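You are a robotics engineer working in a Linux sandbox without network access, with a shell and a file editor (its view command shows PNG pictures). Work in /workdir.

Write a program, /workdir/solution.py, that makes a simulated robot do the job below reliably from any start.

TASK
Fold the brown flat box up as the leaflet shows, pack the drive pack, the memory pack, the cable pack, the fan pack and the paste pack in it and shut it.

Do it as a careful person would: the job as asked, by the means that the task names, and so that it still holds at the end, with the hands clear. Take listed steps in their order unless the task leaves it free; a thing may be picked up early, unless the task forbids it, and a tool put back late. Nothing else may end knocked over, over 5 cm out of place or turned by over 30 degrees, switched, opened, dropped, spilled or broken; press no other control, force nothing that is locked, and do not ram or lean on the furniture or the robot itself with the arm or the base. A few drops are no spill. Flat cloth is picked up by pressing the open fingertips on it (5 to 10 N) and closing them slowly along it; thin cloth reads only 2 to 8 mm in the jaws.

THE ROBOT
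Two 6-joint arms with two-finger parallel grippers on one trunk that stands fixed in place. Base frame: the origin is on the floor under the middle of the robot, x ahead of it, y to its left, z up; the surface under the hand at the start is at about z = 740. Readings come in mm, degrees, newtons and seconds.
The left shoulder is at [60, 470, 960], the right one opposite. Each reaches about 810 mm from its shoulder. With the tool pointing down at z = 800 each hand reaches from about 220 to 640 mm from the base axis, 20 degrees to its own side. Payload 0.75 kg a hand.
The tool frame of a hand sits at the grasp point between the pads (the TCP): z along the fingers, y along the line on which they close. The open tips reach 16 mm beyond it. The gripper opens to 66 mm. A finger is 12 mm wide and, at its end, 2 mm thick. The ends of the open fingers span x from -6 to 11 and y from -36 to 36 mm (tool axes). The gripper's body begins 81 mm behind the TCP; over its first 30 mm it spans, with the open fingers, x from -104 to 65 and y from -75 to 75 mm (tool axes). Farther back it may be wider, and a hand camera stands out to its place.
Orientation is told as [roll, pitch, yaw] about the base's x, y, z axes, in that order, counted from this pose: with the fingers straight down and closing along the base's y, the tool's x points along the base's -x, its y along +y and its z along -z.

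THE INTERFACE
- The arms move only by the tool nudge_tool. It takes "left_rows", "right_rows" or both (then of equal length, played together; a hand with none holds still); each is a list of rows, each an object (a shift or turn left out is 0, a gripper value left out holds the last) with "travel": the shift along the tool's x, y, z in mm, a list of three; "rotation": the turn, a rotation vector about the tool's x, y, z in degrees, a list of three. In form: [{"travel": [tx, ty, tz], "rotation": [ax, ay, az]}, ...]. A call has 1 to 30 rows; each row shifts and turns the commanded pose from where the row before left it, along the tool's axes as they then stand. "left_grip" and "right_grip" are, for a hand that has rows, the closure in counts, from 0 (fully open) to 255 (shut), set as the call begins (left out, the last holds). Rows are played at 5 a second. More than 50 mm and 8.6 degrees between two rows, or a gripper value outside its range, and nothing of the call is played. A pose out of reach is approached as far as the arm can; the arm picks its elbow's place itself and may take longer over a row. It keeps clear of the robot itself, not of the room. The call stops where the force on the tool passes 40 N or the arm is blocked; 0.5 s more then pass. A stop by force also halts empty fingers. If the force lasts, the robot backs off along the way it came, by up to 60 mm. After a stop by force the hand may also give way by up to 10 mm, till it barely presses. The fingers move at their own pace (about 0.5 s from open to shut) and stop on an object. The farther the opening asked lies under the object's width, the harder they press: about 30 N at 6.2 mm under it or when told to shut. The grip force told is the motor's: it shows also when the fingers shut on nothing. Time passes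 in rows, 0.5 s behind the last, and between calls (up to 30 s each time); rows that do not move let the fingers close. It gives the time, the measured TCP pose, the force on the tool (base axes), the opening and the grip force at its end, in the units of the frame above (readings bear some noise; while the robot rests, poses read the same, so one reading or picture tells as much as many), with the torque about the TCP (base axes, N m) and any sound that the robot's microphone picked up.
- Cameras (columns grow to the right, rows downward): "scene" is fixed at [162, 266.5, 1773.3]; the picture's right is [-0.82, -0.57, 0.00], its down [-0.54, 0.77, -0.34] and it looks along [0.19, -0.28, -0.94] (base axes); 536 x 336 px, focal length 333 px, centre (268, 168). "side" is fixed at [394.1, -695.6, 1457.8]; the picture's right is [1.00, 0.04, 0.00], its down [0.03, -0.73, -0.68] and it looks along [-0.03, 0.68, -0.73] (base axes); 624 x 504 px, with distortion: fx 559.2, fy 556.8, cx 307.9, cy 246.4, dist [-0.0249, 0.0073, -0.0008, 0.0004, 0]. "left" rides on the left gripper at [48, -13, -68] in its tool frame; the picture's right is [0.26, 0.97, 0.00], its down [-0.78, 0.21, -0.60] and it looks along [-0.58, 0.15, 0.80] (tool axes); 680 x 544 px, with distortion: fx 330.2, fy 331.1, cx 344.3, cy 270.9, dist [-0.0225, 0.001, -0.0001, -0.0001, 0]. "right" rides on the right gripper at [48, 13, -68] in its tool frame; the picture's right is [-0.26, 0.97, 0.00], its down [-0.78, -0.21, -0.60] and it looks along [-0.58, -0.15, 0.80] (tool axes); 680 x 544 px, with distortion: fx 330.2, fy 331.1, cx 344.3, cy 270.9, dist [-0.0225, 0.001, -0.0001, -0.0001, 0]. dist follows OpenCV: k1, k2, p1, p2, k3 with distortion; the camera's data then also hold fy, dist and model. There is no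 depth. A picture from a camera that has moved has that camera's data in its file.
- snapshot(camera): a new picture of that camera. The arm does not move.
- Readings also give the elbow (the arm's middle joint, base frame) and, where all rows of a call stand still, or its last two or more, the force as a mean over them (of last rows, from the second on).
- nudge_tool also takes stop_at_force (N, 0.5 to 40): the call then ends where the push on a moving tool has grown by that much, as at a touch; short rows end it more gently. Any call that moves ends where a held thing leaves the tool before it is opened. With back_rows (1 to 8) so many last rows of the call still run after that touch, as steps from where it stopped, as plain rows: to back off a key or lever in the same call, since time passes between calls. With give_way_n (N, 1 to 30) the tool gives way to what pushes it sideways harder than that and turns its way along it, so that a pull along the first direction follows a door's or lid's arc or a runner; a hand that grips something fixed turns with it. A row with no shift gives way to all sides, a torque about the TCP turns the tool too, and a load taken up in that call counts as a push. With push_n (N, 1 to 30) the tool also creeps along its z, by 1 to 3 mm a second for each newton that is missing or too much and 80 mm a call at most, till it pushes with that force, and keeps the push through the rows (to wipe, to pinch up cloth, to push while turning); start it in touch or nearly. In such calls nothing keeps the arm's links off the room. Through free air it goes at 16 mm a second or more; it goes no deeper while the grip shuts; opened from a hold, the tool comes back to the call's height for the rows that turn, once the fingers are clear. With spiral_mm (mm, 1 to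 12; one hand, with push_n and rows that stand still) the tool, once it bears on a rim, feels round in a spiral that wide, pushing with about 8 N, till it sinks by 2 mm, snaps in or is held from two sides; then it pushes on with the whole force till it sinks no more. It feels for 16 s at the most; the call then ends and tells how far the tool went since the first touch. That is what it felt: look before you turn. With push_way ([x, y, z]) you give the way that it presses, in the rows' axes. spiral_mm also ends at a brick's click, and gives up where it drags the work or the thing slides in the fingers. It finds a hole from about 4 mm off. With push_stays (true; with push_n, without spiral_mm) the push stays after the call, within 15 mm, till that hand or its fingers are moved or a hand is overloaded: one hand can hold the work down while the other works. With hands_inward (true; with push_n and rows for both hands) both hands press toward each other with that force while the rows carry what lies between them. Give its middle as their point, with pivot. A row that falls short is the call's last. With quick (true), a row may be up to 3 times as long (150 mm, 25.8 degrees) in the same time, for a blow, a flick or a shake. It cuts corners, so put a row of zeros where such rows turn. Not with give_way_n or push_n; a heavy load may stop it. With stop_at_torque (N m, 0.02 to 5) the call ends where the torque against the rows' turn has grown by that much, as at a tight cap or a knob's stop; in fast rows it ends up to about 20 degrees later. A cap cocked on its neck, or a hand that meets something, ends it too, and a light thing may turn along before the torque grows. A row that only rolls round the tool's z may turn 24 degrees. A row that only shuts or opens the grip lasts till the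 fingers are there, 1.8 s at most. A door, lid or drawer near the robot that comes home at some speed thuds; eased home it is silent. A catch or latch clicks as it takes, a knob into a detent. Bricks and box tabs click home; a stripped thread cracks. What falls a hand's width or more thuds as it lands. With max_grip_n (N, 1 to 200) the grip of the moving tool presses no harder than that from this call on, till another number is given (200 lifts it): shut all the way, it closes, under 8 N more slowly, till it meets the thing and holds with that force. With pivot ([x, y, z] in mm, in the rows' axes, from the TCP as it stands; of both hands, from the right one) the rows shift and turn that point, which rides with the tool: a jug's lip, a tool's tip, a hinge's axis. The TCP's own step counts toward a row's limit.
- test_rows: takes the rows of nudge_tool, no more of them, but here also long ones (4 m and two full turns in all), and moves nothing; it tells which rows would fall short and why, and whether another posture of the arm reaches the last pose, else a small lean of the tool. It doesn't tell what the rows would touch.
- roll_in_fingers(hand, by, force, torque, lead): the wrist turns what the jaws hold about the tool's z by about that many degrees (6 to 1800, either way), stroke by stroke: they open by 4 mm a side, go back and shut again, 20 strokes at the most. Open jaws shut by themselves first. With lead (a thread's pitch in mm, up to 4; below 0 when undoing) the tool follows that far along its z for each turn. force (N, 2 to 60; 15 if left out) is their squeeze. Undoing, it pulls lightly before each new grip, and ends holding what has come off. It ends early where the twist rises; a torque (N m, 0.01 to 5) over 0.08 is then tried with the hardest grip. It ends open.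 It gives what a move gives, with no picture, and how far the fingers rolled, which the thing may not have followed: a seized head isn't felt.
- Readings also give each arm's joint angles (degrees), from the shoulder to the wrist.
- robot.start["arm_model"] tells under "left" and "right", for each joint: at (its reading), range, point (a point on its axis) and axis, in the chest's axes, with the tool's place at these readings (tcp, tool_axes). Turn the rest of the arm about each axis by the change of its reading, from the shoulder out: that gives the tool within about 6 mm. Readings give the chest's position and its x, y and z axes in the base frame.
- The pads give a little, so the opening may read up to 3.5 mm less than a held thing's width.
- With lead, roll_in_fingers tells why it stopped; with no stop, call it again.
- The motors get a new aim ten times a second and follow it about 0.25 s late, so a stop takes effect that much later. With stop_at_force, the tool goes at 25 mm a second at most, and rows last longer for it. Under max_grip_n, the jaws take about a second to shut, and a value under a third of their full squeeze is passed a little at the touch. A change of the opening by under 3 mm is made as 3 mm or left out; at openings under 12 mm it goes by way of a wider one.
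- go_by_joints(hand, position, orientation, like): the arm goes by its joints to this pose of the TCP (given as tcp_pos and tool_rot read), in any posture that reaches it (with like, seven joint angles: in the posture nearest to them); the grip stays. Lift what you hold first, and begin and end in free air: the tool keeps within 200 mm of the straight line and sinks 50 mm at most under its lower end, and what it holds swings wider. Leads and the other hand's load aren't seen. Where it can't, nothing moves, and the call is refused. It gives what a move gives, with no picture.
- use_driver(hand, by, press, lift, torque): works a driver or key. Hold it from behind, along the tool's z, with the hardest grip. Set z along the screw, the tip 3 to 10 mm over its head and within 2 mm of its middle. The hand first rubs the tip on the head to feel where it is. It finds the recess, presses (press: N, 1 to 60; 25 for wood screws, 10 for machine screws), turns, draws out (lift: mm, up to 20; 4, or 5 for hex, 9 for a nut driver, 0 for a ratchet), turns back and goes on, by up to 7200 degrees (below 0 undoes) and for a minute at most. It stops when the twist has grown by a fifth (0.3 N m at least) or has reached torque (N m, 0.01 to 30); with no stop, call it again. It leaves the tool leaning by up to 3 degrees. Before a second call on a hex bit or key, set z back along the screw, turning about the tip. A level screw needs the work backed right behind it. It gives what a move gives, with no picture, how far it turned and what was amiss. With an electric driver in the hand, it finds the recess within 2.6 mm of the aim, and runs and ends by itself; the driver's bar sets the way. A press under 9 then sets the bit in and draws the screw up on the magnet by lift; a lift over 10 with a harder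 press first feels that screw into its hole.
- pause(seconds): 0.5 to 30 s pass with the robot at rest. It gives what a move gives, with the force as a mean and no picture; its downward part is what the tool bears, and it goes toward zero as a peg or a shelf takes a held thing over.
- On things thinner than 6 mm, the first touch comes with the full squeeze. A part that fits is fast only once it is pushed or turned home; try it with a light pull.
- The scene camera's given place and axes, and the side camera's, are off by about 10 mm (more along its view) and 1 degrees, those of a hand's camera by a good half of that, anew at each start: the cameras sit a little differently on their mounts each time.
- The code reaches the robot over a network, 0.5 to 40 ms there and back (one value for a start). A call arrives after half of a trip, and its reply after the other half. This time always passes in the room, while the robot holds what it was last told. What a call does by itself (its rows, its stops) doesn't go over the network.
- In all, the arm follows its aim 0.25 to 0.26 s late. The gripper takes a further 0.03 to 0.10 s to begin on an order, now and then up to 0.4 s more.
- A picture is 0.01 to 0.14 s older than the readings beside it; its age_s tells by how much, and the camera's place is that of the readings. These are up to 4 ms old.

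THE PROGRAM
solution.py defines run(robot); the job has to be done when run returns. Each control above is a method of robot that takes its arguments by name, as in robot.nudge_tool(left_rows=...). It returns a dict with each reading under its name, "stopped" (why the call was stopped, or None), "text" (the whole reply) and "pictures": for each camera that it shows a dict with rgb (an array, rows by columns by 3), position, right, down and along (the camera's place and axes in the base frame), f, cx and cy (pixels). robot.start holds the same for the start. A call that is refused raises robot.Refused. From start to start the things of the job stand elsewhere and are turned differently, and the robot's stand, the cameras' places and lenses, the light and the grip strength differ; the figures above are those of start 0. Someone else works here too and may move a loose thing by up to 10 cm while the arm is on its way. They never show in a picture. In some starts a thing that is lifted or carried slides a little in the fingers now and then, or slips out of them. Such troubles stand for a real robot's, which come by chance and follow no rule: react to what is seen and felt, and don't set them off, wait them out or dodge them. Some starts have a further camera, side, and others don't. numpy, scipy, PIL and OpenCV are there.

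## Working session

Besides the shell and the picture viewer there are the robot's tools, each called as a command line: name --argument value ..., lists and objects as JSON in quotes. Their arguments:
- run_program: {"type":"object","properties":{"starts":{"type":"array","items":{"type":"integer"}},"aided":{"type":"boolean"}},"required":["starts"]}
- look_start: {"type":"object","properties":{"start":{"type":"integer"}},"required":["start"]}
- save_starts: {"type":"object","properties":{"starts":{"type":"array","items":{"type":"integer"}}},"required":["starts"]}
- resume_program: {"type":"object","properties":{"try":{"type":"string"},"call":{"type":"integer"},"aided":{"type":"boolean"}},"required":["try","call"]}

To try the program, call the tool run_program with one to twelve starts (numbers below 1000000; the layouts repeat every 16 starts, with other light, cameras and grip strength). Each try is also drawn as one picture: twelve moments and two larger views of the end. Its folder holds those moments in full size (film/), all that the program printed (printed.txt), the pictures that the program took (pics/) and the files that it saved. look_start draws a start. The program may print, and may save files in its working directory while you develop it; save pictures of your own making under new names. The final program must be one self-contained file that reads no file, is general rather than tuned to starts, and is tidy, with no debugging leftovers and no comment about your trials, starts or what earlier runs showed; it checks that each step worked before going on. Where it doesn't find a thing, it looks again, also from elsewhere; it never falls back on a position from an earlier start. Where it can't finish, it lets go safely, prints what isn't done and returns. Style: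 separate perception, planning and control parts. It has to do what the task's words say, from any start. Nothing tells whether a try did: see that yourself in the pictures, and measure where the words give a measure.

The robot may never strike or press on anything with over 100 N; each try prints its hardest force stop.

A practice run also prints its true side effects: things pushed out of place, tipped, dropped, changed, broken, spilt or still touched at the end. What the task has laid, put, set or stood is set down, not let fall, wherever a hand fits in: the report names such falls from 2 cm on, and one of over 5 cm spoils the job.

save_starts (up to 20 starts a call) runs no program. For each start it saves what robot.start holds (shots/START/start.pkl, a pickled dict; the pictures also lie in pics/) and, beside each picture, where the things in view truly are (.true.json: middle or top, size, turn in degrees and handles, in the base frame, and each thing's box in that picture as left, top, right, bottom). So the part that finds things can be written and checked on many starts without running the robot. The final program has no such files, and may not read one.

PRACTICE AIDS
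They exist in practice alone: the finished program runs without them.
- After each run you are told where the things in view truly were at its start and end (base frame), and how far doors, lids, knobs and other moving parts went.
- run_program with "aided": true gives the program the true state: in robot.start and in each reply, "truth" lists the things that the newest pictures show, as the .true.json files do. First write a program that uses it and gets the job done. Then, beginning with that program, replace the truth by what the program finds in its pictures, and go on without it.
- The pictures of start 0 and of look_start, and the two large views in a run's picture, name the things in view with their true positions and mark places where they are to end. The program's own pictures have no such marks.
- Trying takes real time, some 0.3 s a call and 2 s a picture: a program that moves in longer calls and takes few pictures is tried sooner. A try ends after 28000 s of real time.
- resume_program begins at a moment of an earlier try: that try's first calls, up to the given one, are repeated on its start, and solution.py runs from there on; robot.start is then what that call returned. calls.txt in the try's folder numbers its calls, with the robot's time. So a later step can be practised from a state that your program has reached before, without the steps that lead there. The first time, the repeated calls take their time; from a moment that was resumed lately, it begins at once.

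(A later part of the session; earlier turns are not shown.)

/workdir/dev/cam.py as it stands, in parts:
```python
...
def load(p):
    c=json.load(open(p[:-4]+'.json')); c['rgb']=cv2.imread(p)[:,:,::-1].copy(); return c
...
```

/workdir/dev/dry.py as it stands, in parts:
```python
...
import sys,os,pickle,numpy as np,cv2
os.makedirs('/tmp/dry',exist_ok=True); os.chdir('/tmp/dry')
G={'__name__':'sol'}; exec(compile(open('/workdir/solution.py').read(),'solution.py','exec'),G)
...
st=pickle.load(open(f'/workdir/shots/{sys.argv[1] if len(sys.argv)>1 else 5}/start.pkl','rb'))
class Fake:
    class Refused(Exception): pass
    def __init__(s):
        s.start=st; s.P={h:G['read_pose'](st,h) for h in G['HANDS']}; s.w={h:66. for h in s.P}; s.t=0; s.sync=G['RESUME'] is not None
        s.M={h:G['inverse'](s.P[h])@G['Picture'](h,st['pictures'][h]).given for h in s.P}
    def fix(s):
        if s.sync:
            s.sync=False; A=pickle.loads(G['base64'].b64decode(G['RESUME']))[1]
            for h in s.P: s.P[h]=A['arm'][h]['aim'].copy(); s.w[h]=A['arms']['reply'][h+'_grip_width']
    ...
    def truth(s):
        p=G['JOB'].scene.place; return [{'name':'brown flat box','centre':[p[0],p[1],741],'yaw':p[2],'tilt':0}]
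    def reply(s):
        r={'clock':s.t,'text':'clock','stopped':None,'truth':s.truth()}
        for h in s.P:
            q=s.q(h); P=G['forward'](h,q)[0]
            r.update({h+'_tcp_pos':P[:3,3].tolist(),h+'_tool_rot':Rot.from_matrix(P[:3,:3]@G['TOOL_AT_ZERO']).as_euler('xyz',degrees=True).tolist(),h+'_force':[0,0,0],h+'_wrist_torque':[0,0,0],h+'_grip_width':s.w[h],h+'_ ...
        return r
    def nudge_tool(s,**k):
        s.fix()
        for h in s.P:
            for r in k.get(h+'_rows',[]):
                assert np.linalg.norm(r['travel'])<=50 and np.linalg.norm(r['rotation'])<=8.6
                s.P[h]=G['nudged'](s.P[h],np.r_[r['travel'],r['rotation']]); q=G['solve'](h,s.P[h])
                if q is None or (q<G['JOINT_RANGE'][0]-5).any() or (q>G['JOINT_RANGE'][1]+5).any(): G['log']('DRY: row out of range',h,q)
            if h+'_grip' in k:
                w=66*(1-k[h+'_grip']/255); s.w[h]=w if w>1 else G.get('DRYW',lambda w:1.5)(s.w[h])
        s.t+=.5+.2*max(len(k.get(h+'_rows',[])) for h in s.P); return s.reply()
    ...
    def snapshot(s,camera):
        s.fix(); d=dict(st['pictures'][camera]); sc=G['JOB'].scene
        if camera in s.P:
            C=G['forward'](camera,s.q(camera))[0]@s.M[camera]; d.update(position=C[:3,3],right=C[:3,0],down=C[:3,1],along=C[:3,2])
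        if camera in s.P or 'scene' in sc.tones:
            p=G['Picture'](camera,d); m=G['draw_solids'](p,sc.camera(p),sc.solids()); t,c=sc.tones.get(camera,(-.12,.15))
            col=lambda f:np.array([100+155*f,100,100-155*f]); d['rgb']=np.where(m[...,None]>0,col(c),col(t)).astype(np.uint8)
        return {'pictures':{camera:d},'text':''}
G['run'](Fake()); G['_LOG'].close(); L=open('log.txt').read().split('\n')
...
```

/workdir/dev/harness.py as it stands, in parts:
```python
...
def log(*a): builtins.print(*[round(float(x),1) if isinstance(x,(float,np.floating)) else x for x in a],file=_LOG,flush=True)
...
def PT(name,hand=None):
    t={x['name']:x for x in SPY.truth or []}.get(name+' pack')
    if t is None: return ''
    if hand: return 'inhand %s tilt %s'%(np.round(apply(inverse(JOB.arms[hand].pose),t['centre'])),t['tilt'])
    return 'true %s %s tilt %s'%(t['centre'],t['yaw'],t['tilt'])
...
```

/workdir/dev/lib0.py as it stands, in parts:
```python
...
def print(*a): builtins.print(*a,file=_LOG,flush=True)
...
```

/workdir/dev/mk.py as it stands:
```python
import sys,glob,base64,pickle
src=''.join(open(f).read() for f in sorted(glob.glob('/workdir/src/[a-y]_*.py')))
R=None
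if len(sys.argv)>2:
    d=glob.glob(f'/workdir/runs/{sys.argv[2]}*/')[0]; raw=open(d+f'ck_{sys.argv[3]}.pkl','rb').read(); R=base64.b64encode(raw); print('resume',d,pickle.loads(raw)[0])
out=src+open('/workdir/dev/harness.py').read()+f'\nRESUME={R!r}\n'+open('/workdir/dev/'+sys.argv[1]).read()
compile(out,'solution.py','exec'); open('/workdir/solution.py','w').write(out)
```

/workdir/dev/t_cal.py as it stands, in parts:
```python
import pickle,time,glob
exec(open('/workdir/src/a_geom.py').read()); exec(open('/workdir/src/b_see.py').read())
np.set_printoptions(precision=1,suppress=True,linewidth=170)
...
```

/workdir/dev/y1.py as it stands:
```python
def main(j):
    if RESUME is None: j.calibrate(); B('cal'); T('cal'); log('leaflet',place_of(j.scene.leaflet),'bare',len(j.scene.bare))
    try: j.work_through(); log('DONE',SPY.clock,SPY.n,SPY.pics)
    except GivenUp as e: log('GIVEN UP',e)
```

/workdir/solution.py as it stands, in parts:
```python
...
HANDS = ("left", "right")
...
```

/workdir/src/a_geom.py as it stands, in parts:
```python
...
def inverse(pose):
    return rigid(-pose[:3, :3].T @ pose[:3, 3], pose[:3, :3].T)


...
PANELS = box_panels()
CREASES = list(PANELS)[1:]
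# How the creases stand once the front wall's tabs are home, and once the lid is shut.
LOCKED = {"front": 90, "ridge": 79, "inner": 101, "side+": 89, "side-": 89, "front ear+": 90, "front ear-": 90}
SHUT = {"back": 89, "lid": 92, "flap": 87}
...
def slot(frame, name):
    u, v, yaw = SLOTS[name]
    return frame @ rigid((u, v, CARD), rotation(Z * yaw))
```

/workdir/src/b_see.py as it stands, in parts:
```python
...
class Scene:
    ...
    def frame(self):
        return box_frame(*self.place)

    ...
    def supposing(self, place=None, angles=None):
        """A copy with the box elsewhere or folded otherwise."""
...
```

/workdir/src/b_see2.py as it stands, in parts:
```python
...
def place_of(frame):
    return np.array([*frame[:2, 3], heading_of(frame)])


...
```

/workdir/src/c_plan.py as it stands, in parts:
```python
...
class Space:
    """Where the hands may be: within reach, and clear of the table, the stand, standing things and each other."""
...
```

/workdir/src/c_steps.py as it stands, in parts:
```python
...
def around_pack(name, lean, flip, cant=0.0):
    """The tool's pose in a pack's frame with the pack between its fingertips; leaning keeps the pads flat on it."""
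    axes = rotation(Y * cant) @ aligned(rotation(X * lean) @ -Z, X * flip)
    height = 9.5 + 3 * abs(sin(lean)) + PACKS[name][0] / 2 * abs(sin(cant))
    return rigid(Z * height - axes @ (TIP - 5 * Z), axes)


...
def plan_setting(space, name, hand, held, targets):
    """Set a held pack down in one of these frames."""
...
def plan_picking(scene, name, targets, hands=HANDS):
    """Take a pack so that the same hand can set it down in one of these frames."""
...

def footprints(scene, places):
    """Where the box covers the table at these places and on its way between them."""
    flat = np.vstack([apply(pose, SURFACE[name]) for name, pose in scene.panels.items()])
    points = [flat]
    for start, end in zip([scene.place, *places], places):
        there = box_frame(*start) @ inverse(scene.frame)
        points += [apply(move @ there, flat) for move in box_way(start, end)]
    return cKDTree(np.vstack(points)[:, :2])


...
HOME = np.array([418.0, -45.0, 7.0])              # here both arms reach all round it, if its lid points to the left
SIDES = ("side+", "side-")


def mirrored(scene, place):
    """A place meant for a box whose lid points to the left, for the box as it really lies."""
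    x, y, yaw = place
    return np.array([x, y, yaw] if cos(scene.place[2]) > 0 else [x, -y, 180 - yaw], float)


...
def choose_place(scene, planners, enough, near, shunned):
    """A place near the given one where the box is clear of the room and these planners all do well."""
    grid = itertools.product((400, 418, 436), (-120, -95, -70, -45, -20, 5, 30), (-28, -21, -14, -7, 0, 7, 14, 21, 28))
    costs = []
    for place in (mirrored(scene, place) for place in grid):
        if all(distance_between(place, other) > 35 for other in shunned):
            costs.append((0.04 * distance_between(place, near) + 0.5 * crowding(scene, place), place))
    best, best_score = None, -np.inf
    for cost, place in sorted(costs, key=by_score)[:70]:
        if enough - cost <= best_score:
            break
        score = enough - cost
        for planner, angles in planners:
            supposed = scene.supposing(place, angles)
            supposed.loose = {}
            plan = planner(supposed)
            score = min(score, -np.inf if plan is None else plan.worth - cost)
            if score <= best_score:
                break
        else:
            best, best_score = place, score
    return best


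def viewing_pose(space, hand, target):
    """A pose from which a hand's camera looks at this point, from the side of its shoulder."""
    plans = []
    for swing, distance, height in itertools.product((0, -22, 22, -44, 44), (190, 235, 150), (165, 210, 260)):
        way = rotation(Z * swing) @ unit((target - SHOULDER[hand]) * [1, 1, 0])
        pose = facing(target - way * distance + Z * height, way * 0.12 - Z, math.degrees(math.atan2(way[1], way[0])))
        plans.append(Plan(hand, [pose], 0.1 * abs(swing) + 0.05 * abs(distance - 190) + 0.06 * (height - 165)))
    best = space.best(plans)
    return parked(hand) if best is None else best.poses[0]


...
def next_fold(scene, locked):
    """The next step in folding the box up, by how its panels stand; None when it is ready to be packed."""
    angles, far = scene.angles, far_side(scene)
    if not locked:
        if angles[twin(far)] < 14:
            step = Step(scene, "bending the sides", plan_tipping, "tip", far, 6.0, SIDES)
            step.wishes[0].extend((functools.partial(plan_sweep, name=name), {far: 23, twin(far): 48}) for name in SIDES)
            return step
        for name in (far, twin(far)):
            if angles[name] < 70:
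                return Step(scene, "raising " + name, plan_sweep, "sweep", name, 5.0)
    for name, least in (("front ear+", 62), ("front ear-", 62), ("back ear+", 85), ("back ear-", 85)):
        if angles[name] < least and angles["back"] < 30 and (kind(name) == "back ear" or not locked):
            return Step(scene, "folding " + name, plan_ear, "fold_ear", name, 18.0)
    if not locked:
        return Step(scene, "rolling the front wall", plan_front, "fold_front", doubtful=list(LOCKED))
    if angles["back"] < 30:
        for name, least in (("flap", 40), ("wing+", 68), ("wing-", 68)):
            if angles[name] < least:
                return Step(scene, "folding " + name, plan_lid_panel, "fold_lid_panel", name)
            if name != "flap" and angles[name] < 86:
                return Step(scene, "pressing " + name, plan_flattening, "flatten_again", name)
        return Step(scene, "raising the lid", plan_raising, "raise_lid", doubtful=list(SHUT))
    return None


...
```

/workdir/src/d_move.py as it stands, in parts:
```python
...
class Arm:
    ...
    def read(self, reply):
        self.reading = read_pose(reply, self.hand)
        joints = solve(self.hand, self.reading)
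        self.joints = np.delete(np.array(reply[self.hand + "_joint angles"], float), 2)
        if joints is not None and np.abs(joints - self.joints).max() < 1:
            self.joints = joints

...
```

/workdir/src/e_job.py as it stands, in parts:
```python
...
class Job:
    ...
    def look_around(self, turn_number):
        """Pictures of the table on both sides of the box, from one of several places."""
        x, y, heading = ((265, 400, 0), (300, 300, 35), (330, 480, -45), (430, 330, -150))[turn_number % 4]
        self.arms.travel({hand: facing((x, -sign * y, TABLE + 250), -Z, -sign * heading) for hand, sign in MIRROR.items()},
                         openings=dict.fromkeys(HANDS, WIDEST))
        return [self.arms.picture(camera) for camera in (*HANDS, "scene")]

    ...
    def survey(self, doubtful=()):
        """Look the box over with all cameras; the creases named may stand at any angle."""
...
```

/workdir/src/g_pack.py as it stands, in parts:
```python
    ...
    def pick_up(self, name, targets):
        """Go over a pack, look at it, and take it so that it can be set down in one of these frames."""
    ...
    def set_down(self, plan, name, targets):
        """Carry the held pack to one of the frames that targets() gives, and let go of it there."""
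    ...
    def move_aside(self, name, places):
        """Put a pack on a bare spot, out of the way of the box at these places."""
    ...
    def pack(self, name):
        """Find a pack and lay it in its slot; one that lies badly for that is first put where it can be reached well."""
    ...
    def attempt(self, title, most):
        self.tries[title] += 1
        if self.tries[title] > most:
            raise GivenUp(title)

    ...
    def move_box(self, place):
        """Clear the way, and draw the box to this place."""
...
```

```bash
cd /workdir && cat src/g_pack.py; cat dev/pl.py
```

```text
    # ---- the packs

    def see_pack(self, hand, name, near, reach=45.0):
        """Where a hand's camera sees a pack that should lie about here, or None."""
        score, frame = locate_pack(self.scene, self.arms.picture(hand), name, near, reach)
        log('see', name, round(score, 2), place_of(frame), PT(name))  # DEV
        return frame if score > 0.45 else None

    def pick_up(self, name, targets):
        """Go over a pack, look at it, and take it so that it can be set down in one of these frames."""
        scene, arms = self.scene, self.arms
        plan = required(plan_picking(scene, name, targets))
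        hand = plan.hand
        for _ in range(3):
            arms.travel({hand: plan.poses[0], other_hand(hand): parked(other_hand(hand))}, openings={hand: WIDEST})
            believed = scene.loose.pop(name)
            found = self.see_pack(hand, name, believed)
            if found is None:
                raise Failed(f"the {name} pack isn't where it was")
            scene.loose[name] = found
            plan = required(plan_picking(scene, name, targets, [hand]))
            distance, angle = apart(plan.poses[0], arms[hand].goal)
            if distance < 30 and angle < 25:
                break
        log('pick', name, hand, 'lean', plan.lean, plan.worth)  # DEV
        arms[hand].contact = TIP
        arms.move({hand: [plan.poses[1], moved(plan.poses[2], Z * 18)]}, free=True, openings={hand: plan.opening})
        arms.settle(hand, within=1.5)
        arms.move({hand: plan.poses[2]}, 9.0, free=True)
        del scene.loose[name]
        width = arms.grip(hand, 0, PACK_GRIP, rows=6)
        log('   gripped', width, arms.reply[hand + '_gripper_force'], PT(name, hand))  # DEV
        if abs(width - PACKS[name][0] + 1.5) > 4.5:
            raise Failed(f"the fingers closed to {width} mm at the {name} pack")
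        scene.carried[hand] = name
        arms.move({hand: moved(plan.poses[2], Z * 75)}, 20.0, free=True)
        return plan

    def still_holding(self, hand):
        name = self.scene.carried[hand]
        log('   holding', self.arms.opening(hand), PT(name, hand))  # DEV
        if self.arms.opening(hand) < PACKS[name][0] - 8:
            del self.scene.carried[hand]
            raise Failed(f"the {name} pack slipped out of the fingers")

    def set_down(self, plan, name, targets):
        """Carry the held pack to one of the frames that targets() gives, and let go of it there."""
        scene, arms, hand = self.scene, self.arms, plan.hand

        def setting():
            self.still_holding(hand)
            bare = scene.supposing()
            bare.carried = {}
            return required(plan_setting(Space(bare), name, hand, plan.held, targets()))

        arms.travel({hand: setting().poses[0]})
        self.still_holding(hand)
        pictures = self.look_at_box(hand)
        NOTE(self, 'over slot', pictures)  # DEV
        final = setting()
        arms.move({hand: moved(final.poses[1], Z * 26)}, 20.0, free=True)
        arms.settle(hand, within=1.2)
        arms.move({hand: final.poses[1]}, 7.0, free=True)
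        self.still_holding(hand)
        del scene.carried[hand]
        arms.grip(hand, PACKS[name][0] + 6, rows=2)
        arms.move({hand: [moved(final.poses[1], Z * 30), final.poses[0] @ rigid(X * 15)]}, 15.0, free=True)
        arms.grip(hand, WIDEST)
        found = self.see_pack(hand, name, final.frame, 25.0)
        return final.frame if found is None else found

    def move_aside(self, name, places):
        """Put a pack on a bare spot, out of the way of the box at these places."""
        for spot in free_spots(self.scene, name, places)[:12]:
            plan = plan_picking(self.scene, name, [spot])
            if plan is not None and plan.worth > 10:
                self.scene.loose[name] = self.set_down(self.pick_up(name, [spot]), name, lambda: [spot])
                return
        raise Failed(f"there is no spot to put the {name} pack")

    def pack(self, name):
        """Find a pack and lay it in its slot; one that lies badly for that is first put where it can be reached well."""
        scene = self.scene
        while name not in scene.loose:
            self.attempt(f"finding the {name} pack", 6)
            self.find_packs([name], self.look_around(self.tries[f"finding the {name} pack"]))
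        plan = plan_picking(scene, name, [slot(scene.frame, name)])
        if plan is None or plan.worth < 8:
            self.move_aside(name, [scene.place])
            return
        plan = self.pick_up(name, [slot(scene.frame, name)])
        scene.packed[name] = inverse(scene.frame) @ self.set_down(plan, name, lambda: [slot(scene.frame, name)])
        log('packed', name, place_of(scene.packed[name]), PT(name))  # DEV

    # ---- the course of the job

    def attempt(self, title, most):
        self.tries[title] += 1
        if self.tries[title] > most:
            raise GivenUp(title)

    def withdraw(self):
        """Let go of whatever the hands hold, wherever they were stopped, and get them up into free air."""
        scene, arms = self.scene, self.arms
        for hand in HANDS:
            arms[hand].rest_here()
        for hand in list(scene.carried):
            self.put_back(hand)
        for _ in range(3):
            try:
                arms.move({hand: arms[hand].pose for hand in HANDS}, free=True, max_grip_n=200,
                          openings={hand: min(max(arms.opening(hand) + 8, 26), WIDEST) for hand in HANDS})
                for hand in HANDS:
                    arms[hand].rest_here()
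                    arms.move({hand: way_out(hand, arms[hand].pose)}, 15.0, free=True)
                for hand in HANDS:
                    arms.swing(hand, arms[hand].goal)
                return
            except (Failed, arms.robot.Refused) as trouble:
                log('withdraw:', trouble)  # DEV
                for hand in HANDS:
                    arms[hand].rest_here()

    def put_back(self, hand):
        """Lower a held pack straight down till it rests on something."""
        arms = self.arms
        pose = arms[hand].pose
        drop = apply(pose, TIP)[2] - TABLE - 5
        del self.scene.carried[hand]
        with contextlib.suppress(Failed):
            arms.move({hand: moved(pose, Z * -drop)}, 8.0, stop_at_force=12)

    def move_box(self, place):
        """Clear the way, and draw the box to this place."""
        scene = self.scene
        places = [place, mirrored(scene, HOME)]
        for name in list(scene.loose):
            if clearance(footprints(scene, places), name, scene.loose[name]) < 30:
                self.move_aside(name, places)
        if distance_between(place, scene.place) > 12:
            if max(scene.angles[name] for name in SIDES) > 64:
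                self.carry_box(place)
            else:
                self.slide_box(place)

    def take_step(self, step):
        """Do a step where the box lies, or first move the box to where the hands have room for it."""
        scene, tries = self.scene, self.tries
        place = scene.place
        shunned = [place] if tries[step.title] == 2 and not tries["moving for " + step.title] else []
        supposed = scene.supposing()
        supposed.loose = {}
        plan = step.planner(supposed)
        patience = tries["moving for " + step.title]
        if plan is None or plan.worth < step.enough - 5 * patience or shunned:
            self.attempt("moving for " + step.title, 6)
            place = required(choose_place(scene, *step.wishes, shunned))
            log('>> move for', step.title, scene.place, '->', place, plan and plan.worth)  # DEV
            self.move_box(place)
            return
        if any(clearance(footprints(scene, []), name, frame) < 22 for name, frame in scene.loose.items()):
            self.attempt("clearing for " + step.title, 4)
            self.move_box(place)
            return
        self.attempt(step.title, 5)
        log('>>', step.title, 'worth', plan.worth)  # DEV
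        self.doubtful = step.doubtful
        getattr(self, step.action)(step.planner(scene) or plan, *step.arguments)

    def work_through(self):
        scene = self.scene
        while True:
            CK('%02d' % sum(self.tries.values()))  # DEV
            step = next_fold(scene, self.locked)
            waiting = [name for name in PACKS if name not in scene.packed]
            if step is None and not waiting and is_shut(scene):
                return
            self.doubtful = ()
            try:
                if step is None and waiting:
                    self.attempt(f"packing the {waiting[0]} pack", 8)
                    self.pack(waiting[0])
                    if len(scene.packed) < len(PACKS):
                        continue
                else:
                    self.take_step(step or shutting_step(scene))
            except (Failed, self.arms.robot.Refused) as trouble:
                log('FAILED:', trouble); T('failed')  # DEV
                self.withdraw()
            self.survey(self.doubtful)
import sys,pickle,glob,os
os.chdir('/tmp'); exec(''.join(open(f).read() for f in sorted(glob.glob('/workdir/src/[a-y]_*.py'))))
np.set_printoptions(precision=0,suppress=True,linewidth=200)
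st=pickle.load(open('/workdir/shots/5/start.pkl','rb')); sc=Scene(st)
import json,time
def truth(k):
    D={}
    for f in glob.glob(f'/workdir/shots/{k}/pics/*.true.json'):
        d=json.load(open(f)); d=d if isinstance(d,list) else [v for v in d.values() if isinstance(v,list)][0]
        D.update({x['name']:x for x in d})
    return D
def why(space,hand,pose,opening=66):
    j=solve(hand,pose)
    if j is None: return 'far'
    own=balls(hand,pose,j,opening); m={'jnt%d'%np.minimum(j-JOINT_RANGE[0],JOINT_RANGE[1]-j).argmin():2*min((j-JOINT_RANGE[0]).min(),(JOINT_RANGE[1]-j).min()),'str':.8*(j[2]-STRETCHED),
      'tab':3*((own[FINGERS:,2]-own[FINGERS:,3]).min()-TABLE-4),'stand':(np.maximum(own[:,0]-PLATFORM_X,own[:,2]-PLATFORM_Z)-own[:,3]).min()-16}
    if space.things is not None: d=space.things.query(own[:,:3])[0]-own[:,3]; m['thing%d'%d.argmin()]=2*(d.min()-3)
    k=min(m,key=m.get); return '%s %.0f'%(k,m[k])
def show(p,space=None):
    if p is None: print(None); return
    space=space or Space(sc)
    for q in (p,getattr(p,'hold',None)):
        if q is not None: print(' ',q.hand,'room %.0f pen %.0f'%(q.room,q.penalty),vars(q.scoop) if hasattr(q,'scoop') else '','lean %.0f'%math.degrees(math.acos(-q.poses[0][2,2])),[why(space,q.hand,x,q.opening) for x in q.poses])
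def loadck(run,name):
    d=glob.glob(f'/workdir/runs/{run}*/')[0]; n,s=pickle.load(open(d+f'ck_{name}.pkl','rb')); vars(sc).update(s['scene']); return d
def pic(f):
    d=json.load(open(f[:-4]+'.json')); d['rgb']=cv2.imread(f)[...,::-1]; return Picture(os.path.basename(f)[:-4].split('_')[1],d)
def rect(p,frame,u,v,z,k=6,grid=10):
    U,V=np.meshgrid(np.arange(*u,1/k),np.arange(v[1],v[0],-1/k)); px=p.project(sc.camera(p),apply(frame,np.stack([U,V,np.full(U.shape,z)],-1))).astype(np.float32)
    im=cv2.remap(p.rgb[...,::-1].copy(),px[...,0],px[...,1],cv2.INTER_CUBIC); im=(255*(np.clip(im,0,255)/255)**.6).astype(np.uint8)
    for a in range(int(np.ceil(u[0]/grid))*grid,int(u[1]),grid): x=int((a-u[0])*k); cv2.line(im,(x,0),(x,8),(0,255,255)); cv2.putText(im,str(a),(x-10,20),0,.35,(0,255,255))
    for a in range(int(np.ceil(v[0]/grid))*grid,int(v[1]),grid): y=int((v[1]-a)*k); cv2.line(im,(0,y),(8,y),(0,255,255)); cv2.putText(im,str(a),(10,y+4),0,.35,(0,255,255))
    return im
```

```bash
cd /workdir && python3 - <<'E'
s=open('dev/dry.py').read()
s=s.replace("s.w[h]=w if w>1 else G.get('DRYW',lambda w:1.5)(s.w[h])","s.w[h]=w if w>1 else shut_width(h)")
s=s.replace("class Fake:","""import glob,json,inspect,time
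def shut_width(h):
    for f in inspect.stack(0):
        L=f.frame.f_locals
        if f.function=='pick_up': return G['PACKS'][L['name']][0]-1.5
        if f.function=='pinch': return 8.2 if L['thick'] else 1.8
    return 1.5
def truth0():
    D={}
    for f in glob.glob(f'/workdir/shots/{sys.argv[1] if len(sys.argv)>1 else 5}/pics/*.true.json'):
        d=json.load(open(f)); d=d if isinstance(d,list) else [v for v in d.values() if isinstance(v,list)][0]
        D.update({x['name']:x for x in d})
    return D
def find_packs(self,names,pictures):
    D=truth0()
    for n in names:
        t=D.get(n+' pack')
        if t: self.scene.loose[n]=G['box_frame'](*t['centre'][:2],t['yaw']+(90 if t['size'][0]>t['size'][1] else 0))
        else: G['log']('DRY: no pack',n); self.scene.packed[n]=np.eye(4)
G['Job'].find_packs=find_packs
G['Job'].see_pack=lambda self,hand,name,near,reach=0:near
G['bare_table']=lambda sc,p:np.array([(x,y) for x in range(260,700,6) for y in range(-480,520,6)],float)
G['Scene'].fit_=G['Scene'].fit
G['Scene'].fit=lambda s,p:(50,0) if G['JOB'].scene.leaflet is not None else s.fit_(p)
class Fake:""")
s=s.replace("r={'clock':s.t,'text':'clock',","r={'clock':s.t,'text':'clock'+('\\nclock heard: click, click' if any(f.function=='lock_front' for f in inspect.stack(0)) else ''),")
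s=s.replace("return {'pictures':{camera:d},'text':''}","return {'pictures':{camera:d},'text':'','truth':s.truth()}")
s=s.replace("if camera in s.P or 'scene' in sc.tones:","if (camera in s.P or 'scene' in sc.tones) and 'left' not in sc.tones:")
open('dev/dry.py','w').write(s)
E
cd dev && python3 mk.py y1.py && time python3 dry.py 1 v 2>&1 | cut -c1-180 | grep -v -E '^\[|^     ' | head -120
```

```text
leaflet [ 676. -204.    6.] bare 12358
CK 00 25
>> move for bending the sides [434.1 -81.  -12.8] -> [418. -45. -14.] 3.4
pick drive left lean 0 40.0
   gripped 44.5 0 
   holding 44.5 
   holding 44.5 
   holding 44.5 
   holding 44.5 
pick memory left lean 0 40.0
   gripped 38.5 0 
   holding 38.5 
   holding 38.5 
   holding 38.5 
   holding 38.5 
pick cable right lean 0 40.0
   gripped 40.5 0 
   holding 40.5 
   holding 40.5 
   holding 40.5 
   holding 40.5 
slide right [434.1 -81.  -12.8] -> [418. -45. -14.] 20.0
CK 01 72
>> move for bending the sides [402.9 -29.2 -12.3] -> [418. -45. -14.] -0.1
slide right [402.9 -29.2 -12.3] -> [418. -45. -14.] 20.0
CK 02 83
>> bending the sides worth 7.3
left room 20.0 pen 21.6 hold None 13.6 4.7
CK 03 111
>> raising side+ worth 15.6
right room 20.0 pen 7.1 hold None 20.0 11.5
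CK 04 129
>> raising side- worth 16.5
left room 20.0 pen 6.0 hold None 20.0 11.5
CK 05 147
>> move for folding front ear+ [433.8 -59.6 -15.7] -> [418. -45.   7.] None
carry right side- [433.8 -59.6 -15.7] -> [418. -45.   7.] 20.0 2.7
CK 06 159
>> folding front ear+ worth 30.4
right room 18.5 pen 1.2 hold side+ 17.0 3.9
CK 07 178
>> folding front ear- worth 32.3
right room 20.0 pen 1.2 hold side- 17.3 3.9
CK 08 197
>> folding back ear+ worth 25.9
left room 17.0 pen 3.0 hold side+ 16.3 4.3
CK 09 216
>> move for folding back ear- [418. -45.   7.] -> [436. -45.   7.] 16.7
carry right side- [418. -45.   7.] -> [436. -45.   7.] 20.0 2.7
CK 10 228
>> folding back ear- worth 27.0
left room 20.0 pen 6.2 hold side- 17.5 4.3
CK 11 247
>> rolling the front wall worth 34.7
right room 20.0 pen 1.2 hold side- 17.5 1.5
CK 12 278
>> folding flap worth 39.6
left room 20.0 pen 0.0 hold front 19.6 0.0
CK 13 300
>> folding wing+ worth 26.6
left room 8.1 pen 1.1 hold front 19.6 0.0
CK 14 327
>> folding wing- worth 35.3
left room 20.0 pen 0.0 hold front 19.6 4.3
CK 15 354
>> raising the lid worth 39.6
left room 20.0 pen 0.0 hold front 19.6 0.0
CK 16 374
pick drive left lean 20 28.3
   gripped 44.5 0 
   holding 44.5 
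   holding 44.5 
   holding 44.5 
   holding 44.5 
packed drive [-54. -23. 180.] 
CK 17 388
pick memory left lean 0 40.0
   gripped 38.5 0 
   holding 38.5 
   holding 38.5 
   holding 38.5 
   holding 38.5 
CK 18 401
pick memory left lean 0 40.0
   gripped 38.5 0 
   holding 38.5 
   holding 38.5 
   holding 38.5 
   holding 38.5 
CK 19 413
pick memory left lean 0 40.0
   gripped 38.5 0 
   holding 38.5 
   holding 38.5 
   holding 38.5 
   holding 38.5 
CK 20 425
pick memory left lean 0 40.0
   gripped 38.5 0 
   holding 38.5 
   holding 38.5 
   holding 38.5 
   holding 38.5 
CK 21 437
pick memory left lean 0 40.0
   gripped 38.5 0 
   holding 38.5 
   holding 38.5 
   holding 38.5 
   holding 38.5 
CK 22 449
pick memory left lean 0 40.0
   gripped 38.5 0 
   holding 38.5 
   holding 38.5 
   holding 38.5 
   holding 38.5 
CK 23 461
pick memory left lean 0 40.0
   gripped 38.5 0 
real	0m47.643s
user	0m46.829s
sys	0m0.566s
```

```bash
cd /workdir && cat > /tmp/t2.py <<'E'
exec(open('/workdir/dev/pl.py').read())
A={**LOCKED,'back ear+':92,'back ear-':92,'back':51,'lid':4,'flap':62,'wing+':93,'wing-':93}
for place in [(418,-45,7),(436,-45,7),(400,-45,7),(418,-80,7),(400,-100,0),(418,-120,0),(400,-160,0)]:
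    s=sc.supposing(place,A); sp=Space(s); print(place)
    for name in PACKS:
        o=[]
        for hand in HANDS:
            r=[]
            for lean in range(-40,41,10):
                p=plan_setting(sp,name,hand,around_pack(name,lean,1),[slot(s.frame,name)])
                r.append('  .' if p is None else '%3.0f'%p.score)
            o.append(hand[0]+''.join(r))
        print('  %7s'%name,' | '.join(o))
E
python3 /tmp/t2.py
```

```text
(418, -45, 7)
    drive l  . 11 15  .  .  2 12  .  . | r 17 17 17 20 20 20 17 17 17
   memory l  .  4  0  .  .  .  6  .  . | r 20 20 20 20 20 20 20 20 18
    cable l  .  .  .  .  .  .  .  .  . | r 17 17 17 18  9 20 17 17  .
      fan l  .  .  4  2  .  .  .  .  . | r  8 15  6  .  .  .  9  .  .
    paste l  .  .  . 20 14  1  .  .  . | r  .  .  . 20 16  .  .  .  .
(436, -45, 7)
    drive l  . 11 10  .  .  . 12  .  . | r 17 17 17 20 20 20 17 17 17
   memory l  .  .  .  .  .  .  .  .  . | r 20 20 20 20 20 20 20 20 18
    cable l  .  .  .  .  .  .  .  .  . | r 17 17 17 11  . 13 17 17  .
      fan l  .  . -2  .  .  .  .  .  . | r  8  8  .  .  .  .  0  .  .
    paste l  .  .  . 16  9  .  .  .  . | r  .  .  . 20 10  .  .  .  .
(400, -45, 7)
    drive l  . 11 17  3  .  9 12  .  . | r 17 17 17 20 20 20 17 17 17
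   memory l  . 13  9  .  .  . 13  .  . | r 20 20 20 20 20 20 20 20 18
    cable l  .  .  .  .  .  .  .  .  . | r 17 17 17 20 16 20 17 17  .
      fan l  .  .  8 10  .  .  .  .  . | r  8 17 13 -0  .  5 15  .  .
    paste l  .  .  . 20 19  9  .  .  . | r  .  .  . 20 20  5  .  .  .
(418, -80, 7)
    drive l  .  2  .  .  .  .  2  .  . | r 17 17 17 20 20 20 17 17 17
   memory l  .  .  .  .  .  .  .  .  . | r 20 20 20 20 20 20 20 20 18
    cable l  .  .  .  .  .  .  .  .  . | r 17 17 17 20 20 20 17 17  .
      fan l  .  .  .  .  .  .  .  .  . | r  8 17 17 10  . 13 17  .  .
    paste l  .  .  .  4  .  .  .  .  . | r  .  . -0 20 20 15  .  .  .
(400, -100, 0)
    drive l  . 11  .  .  .  . -2  .  . | r 17 17 17 20 20 20 17 17 17
   memory l  .  .  .  .  .  .  .  .  . | r 20 20 20 20 20 20 20 20 18
    cable l  .  .  .  .  .  .  .  .  . | r 17 17 17 20 20 20 17 17  .
      fan l  .  .  .  .  .  .  .  .  . | r  8 17 17 20 15 20 17  .  .
    paste l  .  .  .  .  .  .  .  .  . | r  .  0 15 20 20 20 12  .  .
(418, -120, 0)
    drive l  .  .  .  .  .  .  .  .  . | r 17 17 17 20 20 20 17 17 17
   memory l  .  .  .  .  .  .  .  .  . | r 20 20 20 20 20 20 20 20 18
    cable l  .  .  .  .  .  .  .  .  . | r 17 17 17 20 20 20 17 17  .
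      fan l  .  .  .  .  .  .  .  .  . | r  8 17 17 20 15 20 17  .  .
    paste l  .  .  .  .  .  .  .  .  . | r  .  1 16 20 20 20 13  .  .
(400, -160, 0)
    drive l  .  .  .  .  .  .  .  .  . | r 17 17 17 20 20 20 17 17 17
   memory l  .  .  .  .  .  .  .  .  . | r 20 20 20 20 20 20 20 20 18
    cable l  .  .  .  .  .  .  .  .  . | r 17 17 17 20 20 20 17 17  .
      fan l  .  .  .  .  .  .  .  .  . | r  8 17 17 20 20 20 17  .  .
    paste l  .  .  .  .  .  .  .  .  . | r  2 17 17 20 20 20 17  .  .
```

```bash
cd /workdir && sed -i 's/^for place in .*/for place in [(400,-20,7),(400,5,7),(400,30,7),(418,30,7),(400,60,7),(380,-20,7),(380,-45,7),(400,-20,-20),(400,-20,28)]:/' /tmp/t2.py && python3 /tmp/t2.py
```

```text
(400, -20, 7)
    drive l  . 11 17 16  . 20 12  .  . | r 17 17 17 20 20 20 17 17 17
   memory l  . 20 19  .  .  5 20  .  . | r 20 20 20 20 20 20 20 20 18
    cable l  .  8 -3  .  .  .  3  .  . | r 17 17 17 16  5 18 17 17  .
      fan l  .  .  8 19  7  .  .  .  . | r  8 13  2  .  .  .  6  .  .
    paste l  .  .  9 20 20 19  7  .  . | r  .  .  . 19 10  .  .  .  .
(400, 5, 7)
    drive l  . 11 17 20 14 20 12  .  . | r 17 17 17 20 20 20 17 17 17
   memory l 12 20 20 13  . 17 20  .  . | r 20 20 20 20 16 20 20 20 18
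    cable l  . 17 10  .  .  . 11  .  . | r 17 17 15  6  .  9 17 17  .
      fan l  .  .  8 20 17  .  .  .  . | r  8  3  .  .  .  .  .  .  .
    paste l  .  7 17 20 20 20 16  .  . | r  .  .  .  7  .  .  .  .  .
(400, 30, 7)
    drive l  . 11 17 20 20 20 12  .  . | r 17 17 17 20 20 20 17 17 17
   memory l 20 20 20 20 10 20 20  .  . | r 20 20 20 17  5 19 20 20 18
    cable l  . 17 17  6  . 10 11  .  . | r 17 16  6  .  .  .  9 17  .
      fan l  .  .  8 20 20  8  .  .  . | r -1  .  .  .  .  .  .  .  .
    paste l  . 17 17 20 20 20 17  .  . | r  .  .  .  .  .  .  .  .  .
(418, 30, 7)
    drive l  . 11 17 20 19 20 12  .  . | r 17 17 17 20 18 20 17 17 17
   memory l 18 20 20 17  2 20 20  .  . | r 20 20 20 11  . 14 20 20 18
    cable l  . 17 12  .  .  1 11  .  . | r 13  9  .  .  .  .  1 10  .
      fan l  .  .  8 20 19  .  .  .  . | r  .  .  .  .  .  .  .  .  .
    paste l  . 10 17 20 20 20 17  .  . | r  .  .  .  .  .  .  .  .  .
(400, 60, 7)
    drive l  . 11 17 20 20 20 12  .  . | r 17 17 17 20 11 20 17 17 17
   memory l 20 20 20 20 20 20 20  .  . | r 20 20 18  3  .  7 20 20 18
    cable l  . 17 17 18  5 20 11  .  . | r 10  4  .  .  .  .  .  6  .
      fan l  .  .  8 20 20 19  1  .  . | r  .  .  .  .  .  .  .  .  .
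    paste l  2 17 17 20 20 20 17  .  . | r  .  .  .  .  .  .  .  .  .
(380, -20, 7)
    drive l  . 11 17 20  7 20 12  .  . | r 17 17 17 20 20 20 17 17 17
   memory l  7 20 20  8  . 12 20  .  . | r 20 20 20 20 20 20 20 20 18
    cable l  . 17  7  .  .  . 11  .  . | r 17 17 17 20 13 20 17 17  .
      fan l  .  .  8 20 14  .  .  .  . | r  8 17 10  .  .  . 13  .  .
    paste l  .  5 15 20 20 20 14  .  . | r  .  .  . 20 15  .  .  .  .
(380, -45, 7)
    drive l  . 11 17 10  . 14 12  .  . | r 17 17 17 20 20 20 17 17 17
   memory l  . 20 15  .  .  . 18  .  . | r 20 20 20 20 20 20 20 20 18
    cable l  . -2  .  .  .  .  .  .  . | r 17 17 17 20 20 20 17 17  .
      fan l  .  .  8 17  2  .  .  .  . | r  8 17 17 10  . 13 17  .  .
    paste l  .  .  5 20 20 15  3  .  . | r  .  .  . 20 20 12  .  .  .
(400, -20, -20)
    drive l  . 11 17 20 16 20 12  .  . | r  3 10 17 20 20 15 14  8  4
   memory l 20 19 12  .  .  0 14  .  . | r 14 20 20 20 20 20 20 20 12
    cable l  .  .  .  .  .  .  .  .  . | r 17 17 17 20 20 20 17 17  .
      fan l  .  .  2  .  .  .  .  .  . | r  8 17 16  .  .  4 17  .  .
    paste l  .  .  . 20 20 10  .  .  . | r  .  .  .  .  .  .  .  .  .
(400, -20, 28)
    drive l  . 11 17  6  .  .  .  .  . | r 17 17 17 20 20 20 17 17 17
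   memory l  6 20 20  .  .  .  .  .  . | r 20 20 20 20 20 20 20 20 18
    cable l  . 17 13  .  .  .  6  .  . | r  4  6  2  .  .  .  4  5  .
      fan l  .  .  8 20 16  .  .  .  . | r -2  .  .  .  .  .  .  .  .
    paste l  . 14 17 20 20 20 17  .  . | r  .  .  . 20 20  .  .  .  .
```

```bash
cd /workdir && python3 - <<'E'
s=open('src/c_steps.py').read()
s=s.replace('''def footprints(scene, places):''','''def plan_packing(scene, name, frame):
    """Take a pack that lies in this frame to its slot."""
    supposed = scene.supposing()
    supposed.loose = {**scene.loose, name: frame}
    return plan_picking(supposed, name, [slot(scene.frame, name)])


def footprints(scene, places):''')
s=s.replace("grid = itertools.product((400, 418, 436), (-120, -95, -70, -45, -20, 5, 30),","grid = itertools.product((400, 418, 436), (-120, -95, -70, -45, -20, 5, 30, 55),")
s=s.replace('''def viewing_pose(''','''def packing_place(scene, names):
    """A place for the box at which the hands can pack all these packs, or else the first of them; or None."""
    planners = [(functools.partial(plan_packing, name=name, frame=scene.loose[name]), {})
                for name in names if name in scene.loose]
    for wanted in (planners, planners[:1]):
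        place = choose_place(scene, wanted, 26.0, mirrored(scene, PACKING), [scene.place])
        if place is not None:
            return place
    return None


def viewing_pose(''')
s=s.replace('''SIDES = ("side+", "side-")
''','''PACKING = np.array([400.0, -5.0, 7.0])            # and here both reach into it
''')
open('src/c_steps.py','w').write(s)
s=open('src/a_geom.py').read()
s=s.replace('''CREASES = list(PANELS)[1:]
''','''CREASES = list(PANELS)[1:]
SIDES = ("side+", "side-")
''')
open('src/a_geom.py','w').write(s)
s=open('src/g_pack.py').read()
a=s.index('    def pack(self, name):'); b=s.index('    # ---- the course of the job')
s=s[:a]+'''    def pack(self, names):
        """Find the first of these packs and lay it in its slot; or move the box or the pack so that a hand can."""
        scene, name = self.scene, names[0]
        while name not in scene.loose:
            self.attempt(f"finding the {name} pack", 6)
            self.find_packs([name], self.look_around(self.tries[f"finding the {name} pack"]))
        plan, moves = plan_packing(scene, name, scene.loose[name]), self.tries["moving for " + name]
        if plan is None or plan.worth < 14 - 6 * moves:
            self.attempt("moving for " + name, 5)
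            place = packing_place(scene, names) if moves % 2 == 0 else None
            log('>> move for', name, place, plan and plan.worth)  # DEV
            if place is None:
                self.move_aside(name, [scene.place])
            else:
                self.move_box(place)
                self.survey()
            return
        self.attempt(f"packing the {name} pack", 6)
        plan = self.pick_up(name, [slot(scene.frame, name)])
        scene.packed[name] = inverse(scene.frame) @ self.set_down(plan, name, lambda: [slot(scene.frame, name)])
        log('packed', name, place_of(scene.packed[name]), PT(name))  # DEV

'''+s[b:]
s=s.replace('''                    self.attempt(f"packing the {waiting[0]} pack", 8)
                    self.pack(waiting[0])
''','''                    self.pack(waiting)
''')
open('src/g_pack.py','w').write(s)
E
cd dev && python3 mk.py y1.py && (time python3 dry.py 1 v 2>&1 | cut -c1-180 | grep -v -E '^\[|^   |^CK' | tail -32)
```

```text
>> folding back ear+ worth 25.9
left room 17.0 pen 3.0 hold side+ 16.3 4.3
>> move for folding back ear- [418. -45.   7.] -> [436. -45.   7.] 16.7
carry right side- [418. -45.   7.] -> [436. -45.   7.] 20.0 2.7
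>> folding back ear- worth 27.0
left room 20.0 pen 6.2 hold side- 17.5 4.3
>> rolling the front wall worth 34.7
right room 20.0 pen 1.2 hold side- 17.5 1.5
>> folding flap worth 39.6
left room 20.0 pen 0.0 hold front 19.6 0.0
>> folding wing+ worth 26.6
left room 8.1 pen 1.1 hold front 19.6 0.0
>> folding wing- worth 35.3
left room 20.0 pen 0.0 hold front 19.6 4.3
>> raising the lid worth 39.6
left room 20.0 pen 0.0 hold front 19.6 0.0
pick drive left lean 20 28.3
packed drive [-54. -23. 180.] 
>> move for memory [400. -20.   7.] None
carry right front [436. -45.   7.] -> [400. -20.   7.] 20.0 0.0
pick memory left lean 20 37.0
packed memory [  2. -26. 180.] 
pick cable right lean 10 36.5
packed cable [ 56. -28.   0.] 
pick fan right lean -30 28.7
packed fan [ 51.  45. 180.] 
pick paste left lean 0 39.8
packed paste [-32.  48.  90.] 
>> shutting the lid worth 40.0
left room 20.0 pen 0.0 hold front 20.0 0.0
DONE 710.5 506 123

real	0m47.257s
user	0m47.022s
sys	0m0.373s
```

```bash
cd /workdir && sed -i 's/"fold_ear", name, 18.0)/"fold_ear", name, 14.0)/' src/c_steps.py && sed -i "s#os.makedirs('/tmp/dry',exist_ok=True); os.chdir('/tmp/dry')#D_='/tmp/dry%s'%(sys.argv[1] if len(sys.argv)>1 else ''); os.makedirs(D_,exist_ok=True); os.chdir(D_)#" dev/dry.py && cd dev && python3 mk.py y1.py && (seq 0 15 | OMP_NUM_THREADS=1 xargs -P2 -I{} sh -c 'timeout 270 python3 dry.py {} v > /tmp/dry_{}.txt 2>&1'); for i in $(seq 0 15); do echo "== $i $(grep -c '^pick' /tmp/dry_$i.txt) picks; $(grep -E 'move for|FAILED|GIVEN|DONE|Error|DRY' /tmp/dry_$i.txt | cut -c1-110 | sed 's/>> move for//' | tr '\n' ';')"; done
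```

```text
== 0 6 picks;  bending the sides [378.6 -50.9   9.9] -> [436. -45.  21.] None; folding front ear+ [449.4 -50.9  19.8] -> [418. -45.   7.] 5.2; memory [400.   5.   7.] -5.2;DONE 646.8 460 114;
== 1 8 picks;  bending the sides [434.1 -81.  -12.8] -> [418. -45. -14.] 3.4; bending the sides [402.9 -29.2 -12.3] -> [418. -45. -14.] -0.1; folding front ear+ [433.8 -59.6 -15.7] -> [418. -45.   7.] None;DONE 671.0 477 115;
== 2 6 picks;  bending the sides [410.1 -26.9  -6.3] -> [418. -45. -14.] -5.0; folding front ear+ [429.9 -58.4 -15.4] -> [418. -45.   7.] None;DONE 631.7 443 110;
== 3 7 picks;  bending the sides [403.1  28.9 179.8] -> [418.  45. 194.] None; folding front ear- [ 435.    61.3 -164.3] -> [418.  45. 173.] None;DONE 642.1 460 111;
== 4 6 picks;  bending the sides [462.4 -80.8  -5.9] -> [418. -45. -14.] -14.3; bending the sides [400.1 -30.8 -12.1] -> [418. -45. -14.] -4.3; folding front ear+ [435.2 -59.8 -15.8] -> [418. -45.   7.] None;DONE 632.6 455 113;
== 5 6 picks;  bending the sides [415.1 -73.3   2. ] -> [418. -45. -14.] -6.3; folding front ear+ [412.1 -33.7 -13. ] -> [418. -45.   7.] None;DONE 632.2 446 110;
== 6 8 picks;  bending the sides [ 422.8 -158.4  -23.5] -> [400. -95. -21.] None; folding front ear+ [388.9 -81.  -19.6] -> [418. -45.   7.] None;DONE 671.2 468 112;
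== 7 7 picks;  bending the sides [447.4 -80.8   2.8] -> [436. -45.  21.] -12.3; folding front ear+ [419.6 -27.1  22.8] -> [418. -45.   7.] 7.4;DONE 645.0 460 114;
== 8 7 picks;  raising side+ [ 461.  -124.8   32.8] -> [436. -45.  21.] 0.9; folding front ear+ [422.8 -30.2  22.8] -> [418. -45.   7.] 6.8;DONE 651.0 457 111;
== 9 7 picks;  bending the sides [358.4 -46.  -30.5] -> [400. -45. -28.] 5.6; folding front ear+ [416.1 -52.8 -29.4] -> [418. -45.   7.] None;DONE 638.7 456 111;
== 10 6 picks;  bending the sides [439.5 -59.1 -12.2] -> [418. -45. -14.] 3.7; bending the sides [398.9 -30.5 -12.1] -> [418. -45. -14.] -5.3; folding front ear+ [436.  -60.4 -15.8] -> [418. -45.   7.] None;DONE 637.7 458 113;
== 11 7 picks;  bending the sides [ 453.3 -149.8   -4. ] -> [400. -95. -21.] None; folding front ear+ [386.7 -83.8 -19.3] -> [418. -45.   7.] None;DONE 640.7 456 111;
== 12 5 picks;  bending the sides [433.5 -83.7   2.4] -> [436. -45.  21.] -2.1; folding front ear+ [425.6 -29.8  22.3] -> [418. -45.   7.] 6.0;DONE 621.5 432 109;
== 13 6 picks;  bending the sides [369.9 -16.9  15. ] -> [436. -20.  21.] None; folding front ear+ [453.4 -30.5  19.4] -> [418. -45.   7.] None;DONE 625.8 444 110;
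== 14 8 picks;  bending the sides [ 424.  -162.4    6.4] -> [400. -95. -21.] None; folding front ear+ [390.5 -84.2 -19.5] -> [418. -45.   7.] None;DONE 657.4 466 112;
== 15 7 picks;  bending the sides [410.5 -99.7  -1.6] -> [400. -95. -21.] -0.4; folding front ear+ [394.5 -92.5 -20.3] -> [418. -45.   7.] None;DONE 639.1 456 111;
```

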